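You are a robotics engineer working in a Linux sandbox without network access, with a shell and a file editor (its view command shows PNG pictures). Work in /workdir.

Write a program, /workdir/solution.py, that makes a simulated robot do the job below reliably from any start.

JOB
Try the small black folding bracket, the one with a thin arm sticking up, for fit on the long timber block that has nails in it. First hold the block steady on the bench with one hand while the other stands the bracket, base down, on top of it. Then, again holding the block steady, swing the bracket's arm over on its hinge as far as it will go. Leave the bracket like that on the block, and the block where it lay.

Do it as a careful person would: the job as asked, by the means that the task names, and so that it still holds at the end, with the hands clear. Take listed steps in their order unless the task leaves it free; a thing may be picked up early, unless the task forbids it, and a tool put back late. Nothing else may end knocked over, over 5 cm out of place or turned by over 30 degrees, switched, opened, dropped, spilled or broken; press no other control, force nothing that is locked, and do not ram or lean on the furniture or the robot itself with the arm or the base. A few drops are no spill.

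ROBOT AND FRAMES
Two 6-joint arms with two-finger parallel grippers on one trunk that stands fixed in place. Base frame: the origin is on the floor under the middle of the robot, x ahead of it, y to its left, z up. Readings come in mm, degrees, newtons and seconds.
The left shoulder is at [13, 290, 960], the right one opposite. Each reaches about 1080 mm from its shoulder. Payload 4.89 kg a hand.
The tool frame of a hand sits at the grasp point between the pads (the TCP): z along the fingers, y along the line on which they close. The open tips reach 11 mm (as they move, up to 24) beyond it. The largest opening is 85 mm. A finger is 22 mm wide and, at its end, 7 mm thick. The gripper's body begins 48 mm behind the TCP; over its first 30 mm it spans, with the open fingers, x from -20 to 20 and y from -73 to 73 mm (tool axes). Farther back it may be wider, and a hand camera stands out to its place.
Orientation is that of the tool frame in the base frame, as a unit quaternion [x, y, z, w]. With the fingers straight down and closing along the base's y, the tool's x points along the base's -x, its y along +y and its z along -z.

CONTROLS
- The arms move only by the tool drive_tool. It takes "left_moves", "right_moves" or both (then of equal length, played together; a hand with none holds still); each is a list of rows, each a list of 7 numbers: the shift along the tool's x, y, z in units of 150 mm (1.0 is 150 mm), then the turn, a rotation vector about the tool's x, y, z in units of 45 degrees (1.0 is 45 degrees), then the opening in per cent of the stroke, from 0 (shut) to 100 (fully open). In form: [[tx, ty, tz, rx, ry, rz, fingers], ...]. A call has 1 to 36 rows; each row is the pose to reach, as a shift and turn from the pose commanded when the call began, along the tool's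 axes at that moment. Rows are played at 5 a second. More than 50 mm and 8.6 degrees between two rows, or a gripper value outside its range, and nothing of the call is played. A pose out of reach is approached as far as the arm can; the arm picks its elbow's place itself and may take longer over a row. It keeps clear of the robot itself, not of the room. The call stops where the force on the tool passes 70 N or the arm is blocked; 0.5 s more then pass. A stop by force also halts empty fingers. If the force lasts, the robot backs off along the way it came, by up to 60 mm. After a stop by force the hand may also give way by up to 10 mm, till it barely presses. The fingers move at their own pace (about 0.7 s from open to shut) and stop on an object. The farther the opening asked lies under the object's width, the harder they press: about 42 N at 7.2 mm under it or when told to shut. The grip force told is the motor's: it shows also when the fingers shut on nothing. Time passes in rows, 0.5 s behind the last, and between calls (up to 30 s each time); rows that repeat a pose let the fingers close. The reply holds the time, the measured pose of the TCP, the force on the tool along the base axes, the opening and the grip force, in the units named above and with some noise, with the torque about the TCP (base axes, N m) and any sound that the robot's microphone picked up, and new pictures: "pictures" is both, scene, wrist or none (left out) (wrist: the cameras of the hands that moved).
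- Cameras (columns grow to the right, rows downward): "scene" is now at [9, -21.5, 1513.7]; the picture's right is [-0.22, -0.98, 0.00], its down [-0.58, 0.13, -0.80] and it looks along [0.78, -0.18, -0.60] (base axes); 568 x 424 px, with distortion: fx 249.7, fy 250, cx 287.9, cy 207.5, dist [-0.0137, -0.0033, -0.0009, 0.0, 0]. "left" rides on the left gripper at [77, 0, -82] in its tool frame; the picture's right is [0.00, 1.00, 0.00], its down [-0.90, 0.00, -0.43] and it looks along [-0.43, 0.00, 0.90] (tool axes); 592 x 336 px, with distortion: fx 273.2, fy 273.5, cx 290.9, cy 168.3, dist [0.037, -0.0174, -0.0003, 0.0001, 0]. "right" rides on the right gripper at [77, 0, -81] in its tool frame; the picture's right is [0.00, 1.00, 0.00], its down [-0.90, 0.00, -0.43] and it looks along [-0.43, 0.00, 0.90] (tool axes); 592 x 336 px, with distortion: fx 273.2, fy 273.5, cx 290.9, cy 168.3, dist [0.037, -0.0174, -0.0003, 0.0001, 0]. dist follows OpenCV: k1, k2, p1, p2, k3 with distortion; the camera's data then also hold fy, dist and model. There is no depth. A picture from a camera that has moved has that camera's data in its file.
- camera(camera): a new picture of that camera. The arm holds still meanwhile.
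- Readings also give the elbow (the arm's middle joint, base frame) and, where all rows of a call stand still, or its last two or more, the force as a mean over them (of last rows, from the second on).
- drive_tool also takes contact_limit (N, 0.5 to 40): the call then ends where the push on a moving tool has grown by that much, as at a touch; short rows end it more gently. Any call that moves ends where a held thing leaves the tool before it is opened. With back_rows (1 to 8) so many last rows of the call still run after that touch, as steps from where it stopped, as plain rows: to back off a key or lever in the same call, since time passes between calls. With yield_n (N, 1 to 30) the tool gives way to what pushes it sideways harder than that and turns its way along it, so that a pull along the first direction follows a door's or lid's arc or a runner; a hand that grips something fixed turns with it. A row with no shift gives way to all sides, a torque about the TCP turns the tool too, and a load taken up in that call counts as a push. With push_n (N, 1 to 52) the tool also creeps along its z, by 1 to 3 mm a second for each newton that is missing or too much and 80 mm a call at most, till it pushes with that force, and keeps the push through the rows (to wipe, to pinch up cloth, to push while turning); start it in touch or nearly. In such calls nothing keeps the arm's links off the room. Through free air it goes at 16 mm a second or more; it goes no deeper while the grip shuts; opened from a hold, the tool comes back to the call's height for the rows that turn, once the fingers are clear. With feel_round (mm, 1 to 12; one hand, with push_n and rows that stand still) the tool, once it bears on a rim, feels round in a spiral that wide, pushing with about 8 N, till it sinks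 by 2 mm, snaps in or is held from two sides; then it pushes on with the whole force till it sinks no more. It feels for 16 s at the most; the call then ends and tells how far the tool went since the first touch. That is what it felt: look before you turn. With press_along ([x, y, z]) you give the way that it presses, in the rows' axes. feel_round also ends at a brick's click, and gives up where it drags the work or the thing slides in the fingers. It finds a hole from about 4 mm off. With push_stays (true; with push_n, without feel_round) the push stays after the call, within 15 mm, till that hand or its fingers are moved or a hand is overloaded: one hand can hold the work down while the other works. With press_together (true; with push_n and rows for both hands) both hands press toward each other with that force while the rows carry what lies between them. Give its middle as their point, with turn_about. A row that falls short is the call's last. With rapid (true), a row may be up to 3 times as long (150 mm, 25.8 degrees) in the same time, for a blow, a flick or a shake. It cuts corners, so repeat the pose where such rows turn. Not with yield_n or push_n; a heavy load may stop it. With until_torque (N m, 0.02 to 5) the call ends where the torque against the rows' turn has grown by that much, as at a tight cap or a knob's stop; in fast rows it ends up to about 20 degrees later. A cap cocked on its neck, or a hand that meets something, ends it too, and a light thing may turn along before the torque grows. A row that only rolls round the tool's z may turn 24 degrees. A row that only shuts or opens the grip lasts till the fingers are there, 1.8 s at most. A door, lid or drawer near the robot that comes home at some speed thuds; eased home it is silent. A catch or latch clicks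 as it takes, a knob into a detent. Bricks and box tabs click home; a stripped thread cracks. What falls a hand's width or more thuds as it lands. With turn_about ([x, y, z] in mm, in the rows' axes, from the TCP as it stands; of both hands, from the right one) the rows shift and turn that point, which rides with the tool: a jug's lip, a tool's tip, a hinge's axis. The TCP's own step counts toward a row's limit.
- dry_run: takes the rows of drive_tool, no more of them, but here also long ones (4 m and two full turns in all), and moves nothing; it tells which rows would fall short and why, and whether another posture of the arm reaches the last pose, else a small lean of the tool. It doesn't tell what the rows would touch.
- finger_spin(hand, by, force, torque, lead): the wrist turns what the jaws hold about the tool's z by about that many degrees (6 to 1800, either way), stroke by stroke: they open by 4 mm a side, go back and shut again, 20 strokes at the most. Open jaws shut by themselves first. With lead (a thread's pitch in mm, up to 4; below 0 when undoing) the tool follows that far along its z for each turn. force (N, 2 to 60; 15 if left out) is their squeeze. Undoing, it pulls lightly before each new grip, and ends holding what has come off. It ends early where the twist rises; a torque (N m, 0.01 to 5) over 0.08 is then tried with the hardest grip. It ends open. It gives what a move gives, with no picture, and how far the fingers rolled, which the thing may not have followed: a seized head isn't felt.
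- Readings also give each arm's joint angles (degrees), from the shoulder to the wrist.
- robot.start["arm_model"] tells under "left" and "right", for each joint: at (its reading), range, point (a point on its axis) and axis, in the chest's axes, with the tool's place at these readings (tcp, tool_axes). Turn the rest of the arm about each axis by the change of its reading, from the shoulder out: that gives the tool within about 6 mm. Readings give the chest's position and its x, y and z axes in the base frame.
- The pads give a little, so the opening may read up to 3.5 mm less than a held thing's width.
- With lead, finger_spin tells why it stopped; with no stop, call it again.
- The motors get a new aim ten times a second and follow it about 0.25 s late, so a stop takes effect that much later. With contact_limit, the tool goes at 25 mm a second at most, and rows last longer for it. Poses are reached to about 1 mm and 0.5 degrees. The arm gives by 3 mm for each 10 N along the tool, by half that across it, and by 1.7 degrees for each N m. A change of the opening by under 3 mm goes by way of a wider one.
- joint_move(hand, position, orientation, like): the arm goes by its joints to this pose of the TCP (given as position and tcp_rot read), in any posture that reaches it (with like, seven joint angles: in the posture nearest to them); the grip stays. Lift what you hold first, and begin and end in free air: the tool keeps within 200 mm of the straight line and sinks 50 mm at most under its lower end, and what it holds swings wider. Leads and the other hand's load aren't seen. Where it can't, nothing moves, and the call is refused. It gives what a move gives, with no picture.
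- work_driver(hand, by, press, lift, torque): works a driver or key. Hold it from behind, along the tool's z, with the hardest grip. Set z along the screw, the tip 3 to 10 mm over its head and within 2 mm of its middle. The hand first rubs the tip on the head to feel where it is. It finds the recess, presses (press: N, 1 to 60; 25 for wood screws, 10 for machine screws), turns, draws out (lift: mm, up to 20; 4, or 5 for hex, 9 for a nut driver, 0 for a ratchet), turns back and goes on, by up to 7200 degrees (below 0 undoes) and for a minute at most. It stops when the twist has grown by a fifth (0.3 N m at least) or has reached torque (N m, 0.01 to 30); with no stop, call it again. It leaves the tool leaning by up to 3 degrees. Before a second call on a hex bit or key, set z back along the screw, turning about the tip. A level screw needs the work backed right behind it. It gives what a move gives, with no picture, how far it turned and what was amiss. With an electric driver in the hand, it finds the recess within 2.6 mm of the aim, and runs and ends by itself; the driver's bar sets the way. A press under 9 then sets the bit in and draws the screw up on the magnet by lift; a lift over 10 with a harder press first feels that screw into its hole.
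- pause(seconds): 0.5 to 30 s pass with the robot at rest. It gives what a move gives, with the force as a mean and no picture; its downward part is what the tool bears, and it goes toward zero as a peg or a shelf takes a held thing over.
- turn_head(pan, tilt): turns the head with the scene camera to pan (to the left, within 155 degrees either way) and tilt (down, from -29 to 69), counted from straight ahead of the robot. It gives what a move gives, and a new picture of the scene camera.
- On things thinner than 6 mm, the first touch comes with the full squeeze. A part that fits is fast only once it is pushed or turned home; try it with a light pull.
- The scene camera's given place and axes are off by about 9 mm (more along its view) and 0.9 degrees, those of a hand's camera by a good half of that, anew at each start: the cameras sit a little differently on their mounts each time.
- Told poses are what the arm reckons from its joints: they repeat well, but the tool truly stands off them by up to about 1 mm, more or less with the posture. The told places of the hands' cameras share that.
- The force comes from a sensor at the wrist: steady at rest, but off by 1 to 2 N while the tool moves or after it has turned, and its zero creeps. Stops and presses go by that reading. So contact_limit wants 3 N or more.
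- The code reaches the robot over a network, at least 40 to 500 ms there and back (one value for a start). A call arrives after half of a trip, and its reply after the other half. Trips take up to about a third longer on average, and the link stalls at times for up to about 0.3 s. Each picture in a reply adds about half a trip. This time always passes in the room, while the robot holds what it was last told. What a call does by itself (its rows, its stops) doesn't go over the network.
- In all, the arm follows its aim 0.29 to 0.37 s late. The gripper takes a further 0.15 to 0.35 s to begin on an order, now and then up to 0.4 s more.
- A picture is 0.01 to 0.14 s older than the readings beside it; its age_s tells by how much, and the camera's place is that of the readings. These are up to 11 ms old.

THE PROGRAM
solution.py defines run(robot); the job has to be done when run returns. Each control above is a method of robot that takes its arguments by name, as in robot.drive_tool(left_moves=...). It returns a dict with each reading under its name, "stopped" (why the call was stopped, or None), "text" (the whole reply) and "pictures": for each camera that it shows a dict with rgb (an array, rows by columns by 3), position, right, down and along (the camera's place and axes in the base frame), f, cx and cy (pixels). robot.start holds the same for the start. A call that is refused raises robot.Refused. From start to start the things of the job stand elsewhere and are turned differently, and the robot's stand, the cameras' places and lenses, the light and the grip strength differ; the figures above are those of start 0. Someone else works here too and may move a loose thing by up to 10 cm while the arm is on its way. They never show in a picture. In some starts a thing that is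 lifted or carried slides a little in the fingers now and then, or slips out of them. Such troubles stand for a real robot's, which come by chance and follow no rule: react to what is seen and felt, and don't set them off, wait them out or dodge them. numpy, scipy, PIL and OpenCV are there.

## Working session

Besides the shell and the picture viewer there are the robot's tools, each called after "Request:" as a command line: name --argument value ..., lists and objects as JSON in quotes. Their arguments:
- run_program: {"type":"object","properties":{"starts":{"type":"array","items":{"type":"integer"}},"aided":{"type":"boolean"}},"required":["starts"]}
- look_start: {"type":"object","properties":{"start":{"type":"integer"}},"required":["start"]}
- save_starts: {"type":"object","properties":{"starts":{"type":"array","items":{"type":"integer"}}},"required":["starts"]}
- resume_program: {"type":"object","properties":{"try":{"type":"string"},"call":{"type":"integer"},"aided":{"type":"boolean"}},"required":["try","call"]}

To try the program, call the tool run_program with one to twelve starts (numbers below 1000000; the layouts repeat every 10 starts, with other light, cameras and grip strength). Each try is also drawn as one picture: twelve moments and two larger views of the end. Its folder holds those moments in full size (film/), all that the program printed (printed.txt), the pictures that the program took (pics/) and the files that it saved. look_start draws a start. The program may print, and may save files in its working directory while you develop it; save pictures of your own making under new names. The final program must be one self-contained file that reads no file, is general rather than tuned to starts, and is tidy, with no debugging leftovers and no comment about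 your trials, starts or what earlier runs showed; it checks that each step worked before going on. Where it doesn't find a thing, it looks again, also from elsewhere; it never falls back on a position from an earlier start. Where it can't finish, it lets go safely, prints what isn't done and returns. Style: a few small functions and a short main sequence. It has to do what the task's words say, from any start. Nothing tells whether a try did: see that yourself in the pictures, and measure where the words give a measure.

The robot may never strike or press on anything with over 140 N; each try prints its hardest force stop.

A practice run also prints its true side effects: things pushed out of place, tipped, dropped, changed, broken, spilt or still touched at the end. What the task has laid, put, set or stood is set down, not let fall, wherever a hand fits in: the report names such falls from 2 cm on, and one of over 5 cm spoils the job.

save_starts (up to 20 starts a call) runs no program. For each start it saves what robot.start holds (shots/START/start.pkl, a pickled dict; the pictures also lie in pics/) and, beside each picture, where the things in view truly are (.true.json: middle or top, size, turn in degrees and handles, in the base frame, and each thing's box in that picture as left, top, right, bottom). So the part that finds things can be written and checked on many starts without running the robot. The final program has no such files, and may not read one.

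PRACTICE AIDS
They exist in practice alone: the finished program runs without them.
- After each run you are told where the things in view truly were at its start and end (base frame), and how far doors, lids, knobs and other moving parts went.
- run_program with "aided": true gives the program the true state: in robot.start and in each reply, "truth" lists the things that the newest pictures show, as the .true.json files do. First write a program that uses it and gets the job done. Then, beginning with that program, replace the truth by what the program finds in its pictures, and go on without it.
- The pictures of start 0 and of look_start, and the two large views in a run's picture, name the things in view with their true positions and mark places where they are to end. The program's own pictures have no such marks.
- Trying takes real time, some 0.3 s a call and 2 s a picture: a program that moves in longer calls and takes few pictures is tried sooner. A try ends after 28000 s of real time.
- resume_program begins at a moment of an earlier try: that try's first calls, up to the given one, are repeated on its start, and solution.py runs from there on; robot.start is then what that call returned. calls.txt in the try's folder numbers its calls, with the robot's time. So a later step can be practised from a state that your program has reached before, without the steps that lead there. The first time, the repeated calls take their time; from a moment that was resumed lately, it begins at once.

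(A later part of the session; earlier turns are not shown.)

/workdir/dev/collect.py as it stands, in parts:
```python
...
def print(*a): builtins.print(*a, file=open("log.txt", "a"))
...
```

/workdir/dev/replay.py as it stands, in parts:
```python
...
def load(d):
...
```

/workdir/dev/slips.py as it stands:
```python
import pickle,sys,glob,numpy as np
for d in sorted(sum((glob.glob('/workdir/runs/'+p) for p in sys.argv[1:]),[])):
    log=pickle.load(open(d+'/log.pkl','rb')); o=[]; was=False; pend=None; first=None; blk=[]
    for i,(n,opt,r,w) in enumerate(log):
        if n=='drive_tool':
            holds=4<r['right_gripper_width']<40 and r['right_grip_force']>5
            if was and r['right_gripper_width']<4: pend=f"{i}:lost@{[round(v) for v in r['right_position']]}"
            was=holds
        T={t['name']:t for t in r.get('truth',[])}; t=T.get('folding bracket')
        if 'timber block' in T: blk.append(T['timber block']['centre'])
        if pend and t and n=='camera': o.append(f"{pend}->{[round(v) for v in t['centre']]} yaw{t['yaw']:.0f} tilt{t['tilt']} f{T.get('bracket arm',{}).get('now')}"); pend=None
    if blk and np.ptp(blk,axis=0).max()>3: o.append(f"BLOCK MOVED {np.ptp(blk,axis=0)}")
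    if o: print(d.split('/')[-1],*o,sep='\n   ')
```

View /workdir/start0/pics/000_scene.png

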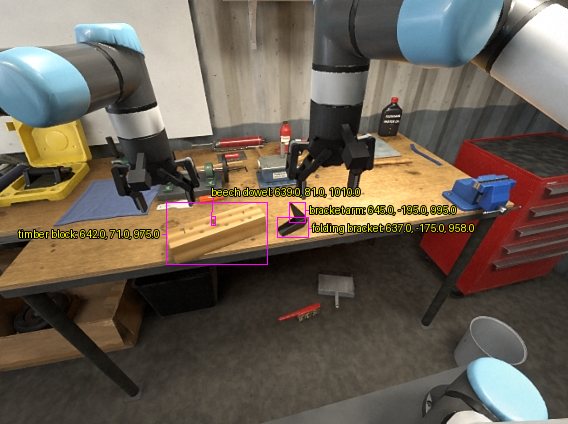

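```bash
cd /workdir && ls runs/012_start108; python - <<'E'
import pickle,glob,numpy as np
log=pickle.load(open('runs/012_start108/log.pkl','rb'))
print(log[0][2]['arm_model']['right']['range'])
for d in sorted(glob.glob('runs/01[02]_*')):
    log=pickle.load(open(d+'/log.pkl','rb')); P={}; o=[]
    for i,(n,opt,r,w) in enumerate(log):
        for t in r.get('truth',[]):
            c=t.get('centre')
            if c is None: continue
            if t['name'] in P and np.linalg.norm(np.subtract(c,P[t['name']]))>8 and 'bracket' not in t['name']: o.append((i,t['name'],P[t['name']],c))
            P[t['name']]=c
        if n=='camera' and 'bring' in w:
            T={t['name']:t for t in r.get('truth',[])}
            if T.get('bracket arm',{}).get('now',0)>2: o.append((i,'inhand fold',T['bracket arm']['now'],T['folding bracket']['tilt']))
        if 'push_arm_over' in w and r.get('stopped'): o.append((i,r['stopped'][:60]))
    print(d,o, list(P) if d.endswith('102') else '')
E
python dev/slips.py '01[02]_*'
```

```text
calls.txt
film
film.png
log.pkl
pics
printed.txt
solution.py
[[-170.0, 170.0], [-95.0, 112.0], [0.0, 0.0], [2.0, 164.0], [-66.0, 273.0], [-170.0, 170.0], [-175.0, 175.0]]
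runs/010_start104 [(22, 'hex nut', [965.0, -370.0, 945.0], [1015.0, -345.0, 945.0]), (22, 'hex nut', [1015.0, -345.0, 945.0], [1040.0, -380.0, 945.0]), (23, 'hex nut', [1040.0, -380.0, 945.0], [965.0, -370.0, 945.0]), (23, 'hex nut', [965.0, -370.0, 945.0], [1015.0, -345.0, 945.0]), (23, 'hex nut', [1015.0, -345.0, 945.0], [1040.0, -380.0, 945.0]), (24, 'hex nut', [1040.0, -380.0, 945.0], [965.0, -370.0, 945.0]), (24, 'hex nut', [965.0, -370.0, 945.0], [1015.0, -345.0, 945.0]), (25, 'hex nut', [1015.0, -345.0, 945.0], [965.0, -370.0, 945.0]), (25, 'hex nut', [965.0, -370.0, 945.0], [1015.0, -345.0, 945.0]), (26, 'hex nut', [1015.0, -345.0, 945.0], [965.0, -370.0, 945.0]), (26, 'hex nut', [965.0, -370.0, 945.0], [1015.0, -345.0, 945.0]), (26, 'hex nut', [1015.0, -345.0, 945.0], [1040.0, -380.0, 945.0]), (27, 'hex nut', [1040.0, -380.0, 945.0], [965.0, -370.0, 945.0]), (27, 'hex nut', [965.0, -370.0, 945.0], [1015.0, -345.0, 945.0]), (27, 'hex nut', [1015.0, -345.0, 945.0], [1040.0, -380.0, 945.0]), (28, 'hex nut', [1040.0, -380.0, 945.0], [965.0, -370.0, 945.0]), (28, 'hex nut', [965.0, -370.0, 945.0], [1015.0, -345.0, 945.0]), (28, 'hex nut', [1015.0, -345.0, 945.0], [1040.0, -380.0, 945.0]), (29, 'hex nut', [1040.0, -380.0, 945.0], [965.0, -370.0, 945.0]), (29, 'hex nut', [965.0, -370.0, 945.0], [1015.0, -345.0, 945.0]), (29, 'hex nut', [1015.0, -345.0, 945.0], [1040.0, -380.0, 945.0]), (30, 'hex nut', [1040.0, -380.0, 945.0], [965.0, -370.0, 945.0]), (30, 'hex nut', [965.0, -370.0, 945.0], [1015.0, -345.0, 945.0]), (30, 'hex nut', [1015.0, -345.0, 945.0], [1040.0, -380.0, 945.0]), (31, 'hex nut', [1040.0, -380.0, 945.0], [965.0, -370.0, 945.0]), (31, 'hex nut', [965.0, -370.0, 945.0], [1015.0, -345.0, 945.0]), (31, 'hex nut', [1015.0, -345.0, 945.0], [1040.0, -380.0, 945.0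]), (32, 'hex nut', [1040.0, -380.0, 945.0], [965.0, -370.0, 945.0]), (32, 'hex nut', [965.0, -370.0, 945.0], [1015.0, -345.0, 945.0]), (32, 'hex nut', [1015.0, -345.0, 945.0], [1040.0, -380.0, 945.0]), (33, 'hex nut', [1040.0, -380.0, 945.0], [965.0, -370.0, 945.0]), (33, 'hex nut', [965.0, -370.0, 945.0], [1015.0, -345.0, 945.0]), (33, 'hex nut', [1015.0, -345.0, 945.0], [1040.0, -380.0, 945.0]), (34, 'hex nut', [1040.0, -380.0, 945.0], [965.0, -370.0, 945.0]), (34, 'hex nut', [965.0, -370.0, 945.0], [1015.0, -345.0, 945.0]), (35, 'hex nut', [1015.0, -345.0, 945.0], [965.0, -370.0, 945.0]), (35, 'hex nut', [965.0, -370.0, 945.0], [1015.0, -345.0, 945.0]), (36, 'hex nut', [1015.0, -345.0, 945.0], [965.0, -370.0, 945.0]), (36, 'hex nut', [965.0, -370.0, 945.0], [1015.0, -345.0, 945.0]), (36, 'hex nut', [1015.0, -345.0, 945.0], [1040.0, -380.0, 945.0]), (37, 'hex nut', [1040.0, -380.0, 945.0], [965.0, -370.0, 945.0]), (37, 'hex nut', [965.0, -370.0, 945.0], [1015.0, -345.0, 945.0]), (37, 'hex nut', [1015.0, -345.0, 945.0], [1040.0, -380.0, 945.0]), (38, 'hex nut', [1040.0, -380.0, 945.0], [965.0, -370.0, 945.0]), (38, 'hex nut', [965.0, -370.0, 945.0], [1015.0, -345.0, 945.0]), (38, 'hex nut', [1015.0, -345.0, 945.0], [1040.0, -380.0, 945.0]), (39, 'hex nut', [1040.0, -380.0, 945.0], [965.0, -370.0, 945.0]), (39, 'hex nut', [965.0, -370.0, 945.0], [1015.0, -345.0, 945.0]), (39, 'hex nut', [1015.0, -345.0, 945.0], [1040.0, -380.0, 945.0]), (40, 'hex nut', [1040.0, -380.0, 945.0], [965.0, -370.0, 945.0]), (40, 'hex nut', [965.0, -370.0, 945.0], [1015.0, -345.0, 945.0]), (40, 'hex nut', [1015.0, -345.0, 945.0], [1040.0, -380.0, 945.0]), (41, 'hex nut', [1040.0, -380.0, 945.0], [965.0, -370.0, 945.0]), (41, 'hex nut', [965.0, -370.0, 945.0], [1015.0, -345.0, 945.0]), (41, 'hex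 nut', [1015.0, -345.0, 945.0], [1040.0, -380.0, 945.0]), (42, 'hex nut', [1040.0, -380.0, 945.0], [965.0, -370.0, 945.0]), (42, 'hex nut', [965.0, -370.0, 945.0], [1015.0, -345.0, 945.0]), (42, 'hex nut', [1015.0, -345.0, 945.0], [1040.0, -380.0, 945.0]), (43, 'hex nut', [1040.0, -380.0, 945.0], [965.0, -370.0, 945.0]), (43, 'hex nut', [965.0, -370.0, 945.0], [1015.0, -345.0, 945.0]), (43, 'hex nut', [1015.0, -345.0, 945.0], [1040.0, -380.0, 945.0]), (44, 'hex nut', [1040.0, -380.0, 945.0], [965.0, -370.0, 945.0]), (44, 'hex nut', [965.0, -370.0, 945.0], [1015.0, -345.0, 945.0]), (45, 'hex nut', [1015.0, -345.0, 945.0], [965.0, -370.0, 945.0]), (45, 'hex nut', [965.0, -370.0, 945.0], [1015.0, -345.0, 945.0]), (46, 'hex nut', [1015.0, -345.0, 945.0], [965.0, -370.0, 945.0]), (46, 'hex nut', [965.0, -370.0, 945.0], [1015.0, -345.0, 945.0]), (46, 'hex nut', [1015.0, -345.0, 945.0], [1040.0, -380.0, 945.0]), (47, 'hex nut', [1040.0, -380.0, 945.0], [965.0, -370.0, 945.0]), (47, 'hex nut', [965.0, -370.0, 945.0], [1015.0, -345.0, 945.0]), (47, 'hex nut', [1015.0, -345.0, 945.0], [1040.0, -380.0, 945.0]), (48, 'hex nut', [1040.0, -380.0, 945.0], [965.0, -370.0, 945.0]), (48, 'hex nut', [965.0, -370.0, 945.0], [1015.0, -345.0, 945.0]), (48, 'hex nut', [1015.0, -345.0, 945.0], [1040.0, -380.0, 945.0]), (66, 'hex nut', [1040.0, -380.0, 945.0], [965.0, -370.0, 945.0]), (66, 'hex nut', [965.0, -370.0, 945.0], [1015.0, -345.0, 945.0]), (66, 'hex nut', [1015.0, -345.0, 945.0], [1040.0, -380.0, 945.0]), (67, 'hex nut', [1040.0, -380.0, 945.0], [965.0, -370.0, 945.0]), (67, 'hex nut', [965.0, -370.0, 945.0], [1015.0, -345.0, 945.0]), (67, 'hex nut', [1015.0, -345.0, 945.0], [1040.0, -380.0, 945.0])] 
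runs/010_start106 [(25, 'hex nut', [915.0, -370.0, 945.0], [965.0, -345.0, 945.0]), (26, 'hex nut', [965.0, -345.0, 945.0], [915.0, -370.0, 945.0]), (26, 'hex nut', [915.0, -370.0, 945.0], [965.0, -345.0, 945.0]), (27, 'hex nut', [965.0, -345.0, 945.0], [915.0, -370.0, 945.0]), (27, 'hex nut', [915.0, -370.0, 945.0], [965.0, -345.0, 945.0]), (28, 'hex nut', [965.0, -345.0, 945.0], [915.0, -370.0, 945.0])] 
runs/010_start111 [(23, 'hex nut', [1015.0, -370.0, 945.0], [1065.0, -345.0, 945.0]), (43, 'stopped in row 28 (right hand): the force on the tool change')] 
runs/012_start102 [(21, 'hex nut', [915.0, -370.0, 945.0], [965.0, -345.0, 945.0]), (22, 'hex nut', [965.0, -345.0, 945.0], [915.0, -370.0, 945.0]), (22, 'hex nut', [915.0, -370.0, 945.0], [965.0, -345.0, 945.0]), (23, 'hex nut', [965.0, -345.0, 945.0], [915.0, -370.0, 945.0]), (29, 'hex nut', [915.0, -370.0, 945.0], [965.0, -345.0, 945.0]), (44, 'stopped in row 26 (right hand): the force on the tool change')] ['timber block', 'folding bracket', 'bracket arm', 'beech dowel', 'rusty nail', 'orange flat screwdriver', 'broad plastic scraper', 'started nail', 'socket cap screw', 'shaft handwheel', 'microfibre cloth', 'black combination spanner', 'gearbox cover', 'filler pipe', 'hex cover bolt', 'hex nut', 'slotted cover screw', 'split pin', 'L-shaped hex key', 'nylon mallet', 'wood offcut']
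runs/012_start104 [(22, 'hex nut', [965.0, -370.0, 945.0], [1015.0, -345.0, 945.0]), (22, 'hex nut', [1015.0, -345.0, 945.0], [1040.0, -380.0, 945.0]), (23, 'hex nut', [1040.0, -380.0, 945.0], [965.0, -370.0, 945.0]), (23, 'hex nut', [965.0, -370.0, 945.0], [1015.0, -345.0, 945.0]), (23, 'hex nut', [1015.0, -345.0, 945.0], [1040.0, -380.0, 945.0]), (24, 'hex nut', [1040.0, -380.0, 945.0], [965.0, -370.0, 945.0]), (24, 'hex nut', [965.0, -370.0, 945.0], [1015.0, -345.0, 945.0]), (25, 'hex nut', [1015.0, -345.0, 945.0], [965.0, -370.0, 945.0]), (25, 'hex nut', [965.0, -370.0, 945.0], [1015.0, -345.0, 945.0]), (26, 'hex nut', [1015.0, -345.0, 945.0], [965.0, -370.0, 945.0]), (26, 'hex nut', [965.0, -370.0, 945.0], [1015.0, -345.0, 945.0]), (26, 'hex nut', [1015.0, -345.0, 945.0], [1040.0, -380.0, 945.0]), (27, 'hex nut', [1040.0, -380.0, 945.0], [965.0, -370.0, 945.0]), (27, 'hex nut', [965.0, -370.0, 945.0], [1015.0, -345.0, 945.0]), (27, 'hex nut', [1015.0, -345.0, 945.0], [1040.0, -380.0, 945.0]), (28, 'hex nut', [1040.0, -380.0, 945.0], [965.0, -370.0, 945.0]), (28, 'hex nut', [965.0, -370.0, 945.0], [1015.0, -345.0, 945.0]), (28, 'hex nut', [1015.0, -345.0, 945.0], [1040.0, -380.0, 945.0]), (29, 'hex nut', [1040.0, -380.0, 945.0], [965.0, -370.0, 945.0]), (29, 'hex nut', [965.0, -370.0, 945.0], [1015.0, -345.0, 945.0]), (29, 'hex nut', [1015.0, -345.0, 945.0], [1040.0, -380.0, 945.0]), (30, 'hex nut', [1040.0, -380.0, 945.0], [965.0, -370.0, 945.0]), (30, 'hex nut', [965.0, -370.0, 945.0], [1015.0, -345.0, 945.0]), (31, 'hex nut', [1015.0, -345.0, 945.0], [965.0, -370.0, 945.0]), (31, 'hex nut', [965.0, -370.0, 945.0], [1015.0, -345.0, 945.0]), (32, 'hex nut', [1015.0, -345.0, 945.0], [965.0, -370.0, 945.0]), (32, 'hex nut', [965.0, -370.0, 945.0], [1015.0, -345.0, 945.0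]), (32, 'hex nut', [1015.0, -345.0, 945.0], [1040.0, -380.0, 945.0]), (33, 'hex nut', [1040.0, -380.0, 945.0], [965.0, -370.0, 945.0]), (33, 'hex nut', [965.0, -370.0, 945.0], [1015.0, -345.0, 945.0]), (33, 'hex nut', [1015.0, -345.0, 945.0], [1040.0, -380.0, 945.0]), (34, 'hex nut', [1040.0, -380.0, 945.0], [965.0, -370.0, 945.0]), (34, 'hex nut', [965.0, -370.0, 945.0], [1015.0, -345.0, 945.0]), (35, 'hex nut', [1015.0, -345.0, 945.0], [965.0, -370.0, 945.0]), (35, 'hex nut', [965.0, -370.0, 945.0], [1015.0, -345.0, 945.0]), (36, 'hex nut', [1015.0, -345.0, 945.0], [965.0, -370.0, 945.0]), (36, 'hex nut', [965.0, -370.0, 945.0], [1015.0, -345.0, 945.0]), (36, 'hex nut', [1015.0, -345.0, 945.0], [1040.0, -380.0, 945.0]), (37, 'hex nut', [1040.0, -380.0, 945.0], [965.0, -370.0, 945.0]), (37, 'hex nut', [965.0, -370.0, 945.0], [1015.0, -345.0, 945.0]), (37, 'hex nut', [1015.0, -345.0, 945.0], [1040.0, -380.0, 945.0]), (38, 'hex nut', [1040.0, -380.0, 945.0], [965.0, -370.0, 945.0]), (38, 'hex nut', [965.0, -370.0, 945.0], [1015.0, -345.0, 945.0]), (38, 'hex nut', [1015.0, -345.0, 945.0], [1040.0, -380.0, 945.0]), (39, 'hex nut', [1040.0, -380.0, 945.0], [965.0, -370.0, 945.0]), (48, 'hex nut', [965.0, -370.0, 945.0], [1015.0, -345.0, 945.0]), (52, 'hex nut', [1015.0, -345.0, 945.0], [965.0, -370.0, 945.0])] 
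runs/012_start106 [(25, 'hex nut', [915.0, -370.0, 945.0], [965.0, -345.0, 945.0]), (26, 'hex nut', [965.0, -345.0, 945.0], [915.0, -370.0, 945.0]), (26, 'hex nut', [915.0, -370.0, 945.0], [965.0, -345.0, 945.0]), (27, 'hex nut', [965.0, -345.0, 945.0], [915.0, -370.0, 945.0]), (27, 'hex nut', [915.0, -370.0, 945.0], [965.0, -345.0, 945.0]), (28, 'hex nut', [965.0, -345.0, 945.0], [915.0, -370.0, 945.0])] 
runs/012_start108 [(23, 'hex nut', [965.0, -420.0, 945.0], [1015.0, -395.0, 945.0]), (24, 'hex nut', [1015.0, -395.0, 945.0], [965.0, -420.0, 945.0]), (24, 'hex nut', [965.0, -420.0, 945.0], [1015.0, -395.0, 945.0]), (24, 'hex nut', [1015.0, -395.0, 945.0], [1040.0, -430.0, 945.0]), (25, 'hex nut', [1040.0, -430.0, 945.0], [965.0, -420.0, 945.0]), (25, 'hex nut', [965.0, -420.0, 945.0], [1015.0, -395.0, 945.0]), (25, 'hex nut', [1015.0, -395.0, 945.0], [1040.0, -430.0, 945.0]), (26, 'hex nut', [1040.0, -430.0, 945.0], [965.0, -420.0, 945.0]), (26, 'hex nut', [965.0, -420.0, 945.0], [1015.0, -395.0, 945.0]), (26, 'hex nut', [1015.0, -395.0, 945.0], [1040.0, -430.0, 945.0]), (27, 'hex nut', [1040.0, -430.0, 945.0], [965.0, -420.0, 945.0]), (27, 'hex nut', [965.0, -420.0, 945.0], [1015.0, -395.0, 945.0]), (27, 'hex nut', [1015.0, -395.0, 945.0], [1040.0, -430.0, 945.0]), (28, 'hex nut', [1040.0, -430.0, 945.0], [965.0, -420.0, 945.0]), (28, 'hex nut', [965.0, -420.0, 945.0], [1015.0, -395.0, 945.0]), (29, 'hex nut', [1015.0, -395.0, 945.0], [965.0, -420.0, 945.0]), (29, 'hex nut', [965.0, -420.0, 945.0], [1015.0, -395.0, 945.0]), (35, 'hex nut', [1015.0, -395.0, 945.0], [965.0, -420.0, 945.0]), (35, 'hex nut', [965.0, -420.0, 945.0], [1015.0, -395.0, 945.0]), (36, 'hex nut', [1015.0, -395.0, 945.0], [965.0, -420.0, 945.0]), (36, 'hex nut', [965.0, -420.0, 945.0], [1015.0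, -395.0, 945.0]), (37, 'hex nut', [1015.0, -395.0, 945.0], [965.0, -420.0, 945.0]), (37, 'hex nut', [965.0, -420.0, 945.0], [1015.0, -395.0, 945.0]), (38, 'hex nut', [1015.0, -395.0, 945.0], [965.0, -420.0, 945.0]), (38, 'hex nut', [965.0, -420.0, 945.0], [1015.0, -395.0, 945.0]), (38, 'hex nut', [1015.0, -395.0, 945.0], [1040.0, -430.0, 945.0]), (39, 'hex nut', [1040.0, -430.0, 945.0], [965.0, -420.0, 945.0]), (39, 'hex nut', [965.0, -420.0, 945.0], [1015.0, -395.0, 945.0]), (39, 'hex nut', [1015.0, -395.0, 945.0], [1040.0, -430.0, 945.0]), (40, 'hex nut', [1040.0, -430.0, 945.0], [965.0, -420.0, 945.0]), (40, 'hex nut', [965.0, -420.0, 945.0], [1015.0, -395.0, 945.0]), (41, 'hex nut', [1015.0, -395.0, 945.0], [965.0, -420.0, 945.0]), (41, 'hex nut', [965.0, -420.0, 945.0], [1015.0, -395.0, 945.0]), (41, 'inhand fold', 5.9, 4), (42, 'hex nut', [1015.0, -395.0, 945.0], [965.0, -420.0, 945.0]), (42, 'hex nut', [965.0, -420.0, 945.0], [1015.0, -395.0, 945.0]), (43, 'hex nut', [1015.0, -395.0, 945.0], [965.0, -420.0, 945.0]), (43, 'hex nut', [965.0, -420.0, 945.0], [1015.0, -395.0, 945.0]), (43, 'inhand fold', 4.6, 2), (49, 'hex nut', [1015.0, -395.0, 945.0], [965.0, -420.0, 945.0]), (50, 'hex nut', [965.0, -420.0, 945.0], [1015.0, -395.0, 945.0]), (51, 'hex nut', [1015.0, -395.0, 945.0], [965.0, -420.0, 945.0]), (51, 'hex nut', [965.0, -420.0, 945.0], [1015.0, -395.0, 945.0]), (52, 'hex nut', [1015.0, -395.0, 945.0], [965.0, -420.0, 945.0]), (52, 'hex nut', [965.0, -420.0, 945.0], [1015.0, -395.0, 945.0]), (52, 'hex nut', [1015.0, -395.0, 945.0], [1040.0, -430.0, 945.0]), (53, 'hex nut', [1040.0, -430.0, 945.0], [965.0, -420.0, 945.0]), (53, 'hex nut', [965.0, -420.0, 945.0], [1015.0, -395.0, 945.0]), (53, 'hex nut', [1015.0, -395.0, 945.0], [1040.0, -430.0, 945.0]), (54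, 'hex nut', [1040.0, -430.0, 945.0], [965.0, -420.0, 945.0]), (54, 'hex nut', [965.0, -420.0, 945.0], [1015.0, -395.0, 945.0]), (55, 'hex nut', [1015.0, -395.0, 945.0], [965.0, -420.0, 945.0]), (55, 'hex nut', [965.0, -420.0, 945.0], [1015.0, -395.0, 945.0]), (55, 'inhand fold', 13.0, 4), (61, 'hex nut', [1015.0, -395.0, 945.0], [965.0, -420.0, 945.0]), (62, 'hex nut', [965.0, -420.0, 945.0], [1015.0, -395.0, 945.0]), (63, 'hex nut', [1015.0, -395.0, 945.0], [965.0, -420.0, 945.0]), (63, 'hex nut', [965.0, -420.0, 945.0], [1015.0, -395.0, 945.0]), (63, 'hex nut', [1015.0, -395.0, 945.0], [1040.0, -430.0, 945.0]), (64, 'hex nut', [1040.0, -430.0, 945.0], [965.0, -420.0, 945.0]), (64, 'hex nut', [965.0, -420.0, 945.0], [1015.0, -395.0, 945.0]), (64, 'hex nut', [1015.0, -395.0, 945.0], [1040.0, -430.0, 945.0]), (65, 'hex nut', [1040.0, -430.0, 945.0], [965.0, -420.0, 945.0]), (65, 'hex nut', [965.0, -420.0, 945.0], [1015.0, -395.0, 945.0]), (65, 'hex nut', [1015.0, -395.0, 945.0], [1040.0, -430.0, 945.0]), (66, 'hex nut', [1040.0, -430.0, 945.0], [965.0, -420.0, 945.0]), (66, 'hex nut', [965.0, -420.0, 945.0], [1015.0, -395.0, 945.0]), (67, 'hex nut', [1015.0, -395.0, 945.0], [965.0, -420.0, 945.0]), (67, 'hex nut', [965.0, -420.0, 945.0], [1015.0, -395.0, 945.0]), (71, 'hex nut', [1015.0, -395.0, 945.0], [965.0, -420.0, 945.0]), (72, 'hex nut', [965.0, -420.0, 945.0], [1015.0, -395.0, 945.0]), (73, 'hex nut', [1015.0, -395.0, 945.0], [965.0, -420.0, 945.0]), (73, 'hex nut', [965.0, -420.0, 945.0], [1015.0, -395.0, 945.0]), (73, 'hex nut', [1015.0, -395.0, 945.0], [1040.0, -430.0, 945.0]), (74, 'hex nut', [1040.0, -430.0, 945.0], [965.0, -420.0, 945.0]), (74, 'hex nut', [965.0, -420.0, 945.0], [1015.0, -395.0, 945.0]), (74, 'hex nut', [1015.0, -395.0, 945.0], [1040.0, -430.0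, 945.0]), (75, 'hex nut', [1040.0, -430.0, 945.0], [965.0, -420.0, 945.0]), (75, 'hex nut', [965.0, -420.0, 945.0], [1015.0, -395.0, 945.0]), (75, 'hex nut', [1015.0, -395.0, 945.0], [1040.0, -430.0, 945.0]), (76, 'hex nut', [1040.0, -430.0, 945.0], [965.0, -420.0, 945.0]), (76, 'hex nut', [965.0, -420.0, 945.0], [1015.0, -395.0, 945.0]), (77, 'hex nut', [1015.0, -395.0, 945.0], [965.0, -420.0, 945.0]), (77, 'hex nut', [965.0, -420.0, 945.0], [1015.0, -395.0, 945.0]), (77, 'inhand fold', 4.3, 7), (78, 'hex nut', [1015.0, -395.0, 945.0], [965.0, -420.0, 945.0]), (78, 'hex nut', [965.0, -420.0, 945.0], [1015.0, -395.0, 945.0]), (79, 'hex nut', [1015.0, -395.0, 945.0], [965.0, -420.0, 945.0]), (79, 'hex nut', [965.0, -420.0, 945.0], [1015.0, -395.0, 945.0]), (79, 'inhand fold', 2.2, 2), (95, 'inhand fold', 11.0, 4), (97, 'inhand fold', 9.9, 1), (99, 'inhand fold', 9.4, 1), (101, 'inhand fold', 9.6, 0), (108, 'stopped in row 26 (right hand): the force on the tool change')] 
runs/012_start111 [(42, 'stopped in row 27 (right hand): the force on the tool change')] 
runs/012_start112 [(21, 'hex nut', [915.0, -370.0, 945.0], [965.0, -345.0, 945.0]), (22, 'hex nut', [965.0, -345.0, 945.0], [915.0, -370.0, 945.0]), (22, 'hex nut', [915.0, -370.0, 945.0], [965.0, -345.0, 945.0]), (23, 'hex nut', [965.0, -345.0, 945.0], [915.0, -370.0, 945.0]), (23, 'hex nut', [915.0, -370.0, 945.0], [965.0, -345.0, 945.0]), (24, 'hex nut', [965.0, -345.0, 945.0], [915.0, -370.0, 945.0]), (29, 'hex nut', [915.0, -370.0, 945.0], [965.0, -345.0, 945.0]), (42, 'stopped in row 26 (right hand): the force on the tool change')] 
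runs/012_start113 [(23, 'hex nut', [965.0, -420.0, 945.0], [1015.0, -395.0, 945.0]), (24, 'hex nut', [1015.0, -395.0, 945.0], [965.0, -420.0, 945.0]), (24, 'hex nut', [965.0, -420.0, 945.0], [1015.0, -395.0, 945.0]), (25, 'hex nut', [1015.0, -395.0, 945.0], [965.0, -420.0, 945.0]), (25, 'hex nut', [965.0, -420.0, 945.0], [1015.0, -395.0, 945.0]), (26, 'hex nut', [1015.0, -395.0, 945.0], [965.0, -420.0, 945.0]), (26, 'hex nut', [965.0, -420.0, 945.0], [1015.0, -395.0, 945.0]), (26, 'hex nut', [1015.0, -395.0, 945.0], [1040.0, -430.0, 945.0]), (27, 'hex nut', [1040.0, -430.0, 945.0], [965.0, -420.0, 945.0]), (27, 'hex nut', [965.0, -420.0, 945.0], [1015.0, -395.0, 945.0]), (27, 'hex nut', [1015.0, -395.0, 945.0], [1040.0, -430.0, 945.0]), (28, 'hex nut', [1040.0, -430.0, 945.0], [965.0, -420.0, 945.0]), (28, 'hex nut', [965.0, -420.0, 945.0], [1015.0, -395.0, 945.0]), (29, 'hex nut', [1015.0, -395.0, 945.0], [965.0, -420.0, 945.0]), (42, 'stopped in row 27 (right hand): the force on the tool change')] 
runs/012_start114 [(22, 'hex nut', [965.0, -370.0, 945.0], [1015.0, -345.0, 945.0]), (23, 'hex nut', [1015.0, -345.0, 945.0], [965.0, -370.0, 945.0]), (23, 'hex nut', [965.0, -370.0, 945.0], [1015.0, -345.0, 945.0]), (23, 'hex nut', [1015.0, -345.0, 945.0], [1040.0, -380.0, 945.0]), (24, 'hex nut', [1040.0, -380.0, 945.0], [965.0, -370.0, 945.0]), (24, 'hex nut', [965.0, -370.0, 945.0], [1015.0, -345.0, 945.0]), (25, 'hex nut', [1015.0, -345.0, 945.0], [965.0, -370.0, 945.0]), (25, 'hex nut', [965.0, -370.0, 945.0], [1015.0, -345.0, 945.0]), (26, 'hex nut', [1015.0, -345.0, 945.0], [965.0, -370.0, 945.0]), (26, 'hex nut', [965.0, -370.0, 945.0], [1015.0, -345.0, 945.0]), (26, 'hex nut', [1015.0, -345.0, 945.0], [1040.0, -380.0, 945.0]), (27, 'hex nut', [1040.0, -380.0, 945.0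], [965.0, -370.0, 945.0]), (27, 'hex nut', [965.0, -370.0, 945.0], [1015.0, -345.0, 945.0]), (27, 'hex nut', [1015.0, -345.0, 945.0], [1040.0, -380.0, 945.0]), (28, 'hex nut', [1040.0, -380.0, 945.0], [965.0, -370.0, 945.0]), (28, 'hex nut', [965.0, -370.0, 945.0], [1015.0, -345.0, 945.0]), (28, 'hex nut', [1015.0, -345.0, 945.0], [1040.0, -380.0, 945.0]), (29, 'hex nut', [1040.0, -380.0, 945.0], [965.0, -370.0, 945.0]), (42, 'stopped in row 28 (right hand): the force on the tool change')] 
runs/012_start115 [(23, 'hex nut', [915.0, -370.0, 945.0], [965.0, -345.0, 945.0]), (42, 'stopped in row 27 (right hand): the force on the tool change')] 
runs/012_start116 [(25, 'hex nut', [915.0, -370.0, 945.0], [965.0, -345.0, 945.0]), (26, 'hex nut', [965.0, -345.0, 945.0], [915.0, -370.0, 945.0]), (26, 'hex nut', [915.0, -370.0, 945.0], [965.0, -345.0, 945.0]), (27, 'hex nut', [965.0, -345.0, 945.0], [915.0, -370.0, 945.0]), (27, 'hex nut', [915.0, -370.0, 945.0], [965.0, -345.0, 945.0]), (28, 'hex nut', [965.0, -345.0, 945.0], [915.0, -370.0, 945.0]), (35, 'hex nut', [915.0, -370.0, 945.0], [965.0, -345.0, 945.0]), (36, 'hex nut', [965.0, -345.0, 945.0], [915.0, -370.0, 945.0]), (36, 'hex nut', [915.0, -370.0, 945.0], [965.0, -345.0, 945.0]), (37, 'hex nut', [965.0, -345.0, 945.0], [915.0, -370.0, 945.0]), (37, 'hex nut', [915.0, -370.0, 945.0], [965.0, -345.0, 945.0])] 
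runs/012_start117 [(21, 'hex nut', [965.0, -420.0, 945.0], [1015.0, -395.0, 945.0]), (22, 'hex nut', [1015.0, -395.0, 945.0], [965.0, -420.0, 945.0]), (22, 'hex nut', [965.0, -420.0, 945.0], [1040.0, -430.0, 945.0]), (23, 'hex nut', [1040.0, -430.0, 945.0], [965.0, -420.0, 945.0]), (23, 'hex nut', [965.0, -420.0, 945.0], [1040.0, -430.0, 945.0]), (24, 'hex nut', [1040.0, -430.0, 945.0], [965.0, -420.0, 945.0]), (24, 'hex nut', [965.0, -420.0, 945.0], [1015.0, -395.0, 945.0]), (24, 'hex nut', [1015.0, -395.0, 945.0], [1040.0, -430.0, 945.0]), (25, 'hex nut', [1040.0, -430.0, 945.0], [965.0, -420.0, 945.0]), (25, 'hex nut', [965.0, -420.0, 945.0], [1015.0, -395.0, 945.0]), (25, 'hex nut', [1015.0, -395.0, 945.0], [1040.0, -430.0, 945.0]), (26, 'hex nut', [1040.0, -430.0, 945.0], [965.0, -420.0, 945.0]), (26, 'hex nut', [965.0, -420.0, 945.0], [1015.0, -395.0, 945.0]), (26, 'hex nut', [1015.0, -395.0, 945.0], [1040.0, -430.0, 945.0]), (27, 'hex nut', [1040.0, -430.0, 945.0], [965.0, -420.0, 945.0]), (27, 'hex nut', [965.0, -420.0, 945.0], [1015.0, -395.0, 945.0]), (27, 'hex nut', [1015.0, -395.0, 945.0], [1040.0, -430.0, 945.0]), (28, 'hex nut', [1040.0, -430.0, 945.0], [965.0, -420.0, 945.0]), (28, 'hex nut', [965.0, -420.0, 945.0], [1015.0, -395.0, 945.0]), (28, 'hex nut', [1015.0, -395.0, 945.0], [1040.0, -430.0, 945.0]), (29, 'hex nut', [1040.0, -430.0, 945.0], [965.0, -420.0, 945.0]), (29, 'hex nut', [965.0, -420.0, 945.0], [1015.0, -395.0, 945.0]), (29, 'hex nut', [1015.0, -395.0, 945.0], [1040.0, -430.0, 945.0]), (42, 'stopped in row 28 (right hand): the force on the tool change')] 
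runs/012_start118 [(23, 'hex nut', [965.0, -420.0, 945.0], [1015.0, -395.0, 945.0]), (24, 'hex nut', [1015.0, -395.0, 945.0], [965.0, -420.0, 945.0]), (42, 'stopped in row 26 (right hand): the force on the tool change')] 
010_start104
   28:lost@[769, -197, 1154]->[784, -187, 958] yaw37 tilt0 f7.2
   38:lost@[778, -190, 1150]->[786, -185, 958] yaw36 tilt0 f12.1
   63:lost@[734, 71, 1124]->[752, 158, 1026] yaw77 tilt90 f4.4
012_start104
   28:lost@[770, -198, 1155]->[783, -188, 958] yaw37 tilt0 f7.1
   42:lost@[721, 92, 1155]->[774, -6, 956] yaw59 tilt90 f10.2
012_start108
   30:lost@[642, -158, 1155]->[643, -271, 958] yaw-70 tilt0 f10.4
   44:lost@[645, -128, 1151]->[648, -239, 958] yaw-67 tilt0 f16.4
   56:lost@[653, -124, 1144]->[649, -228, 958] yaw-64 tilt0 f26.7
   66:lost@[653, -239, 1128]->[655, -243, 958] yaw-64 tilt0 f11.4
   80:lost@[654, 164, 1156]->[669, 63, 958] yaw-11 tilt0 f15.5
012_start116
   28:lost@[639, -84, 1154]->[633, -76, 958] yaw131 tilt0 f5.5
```

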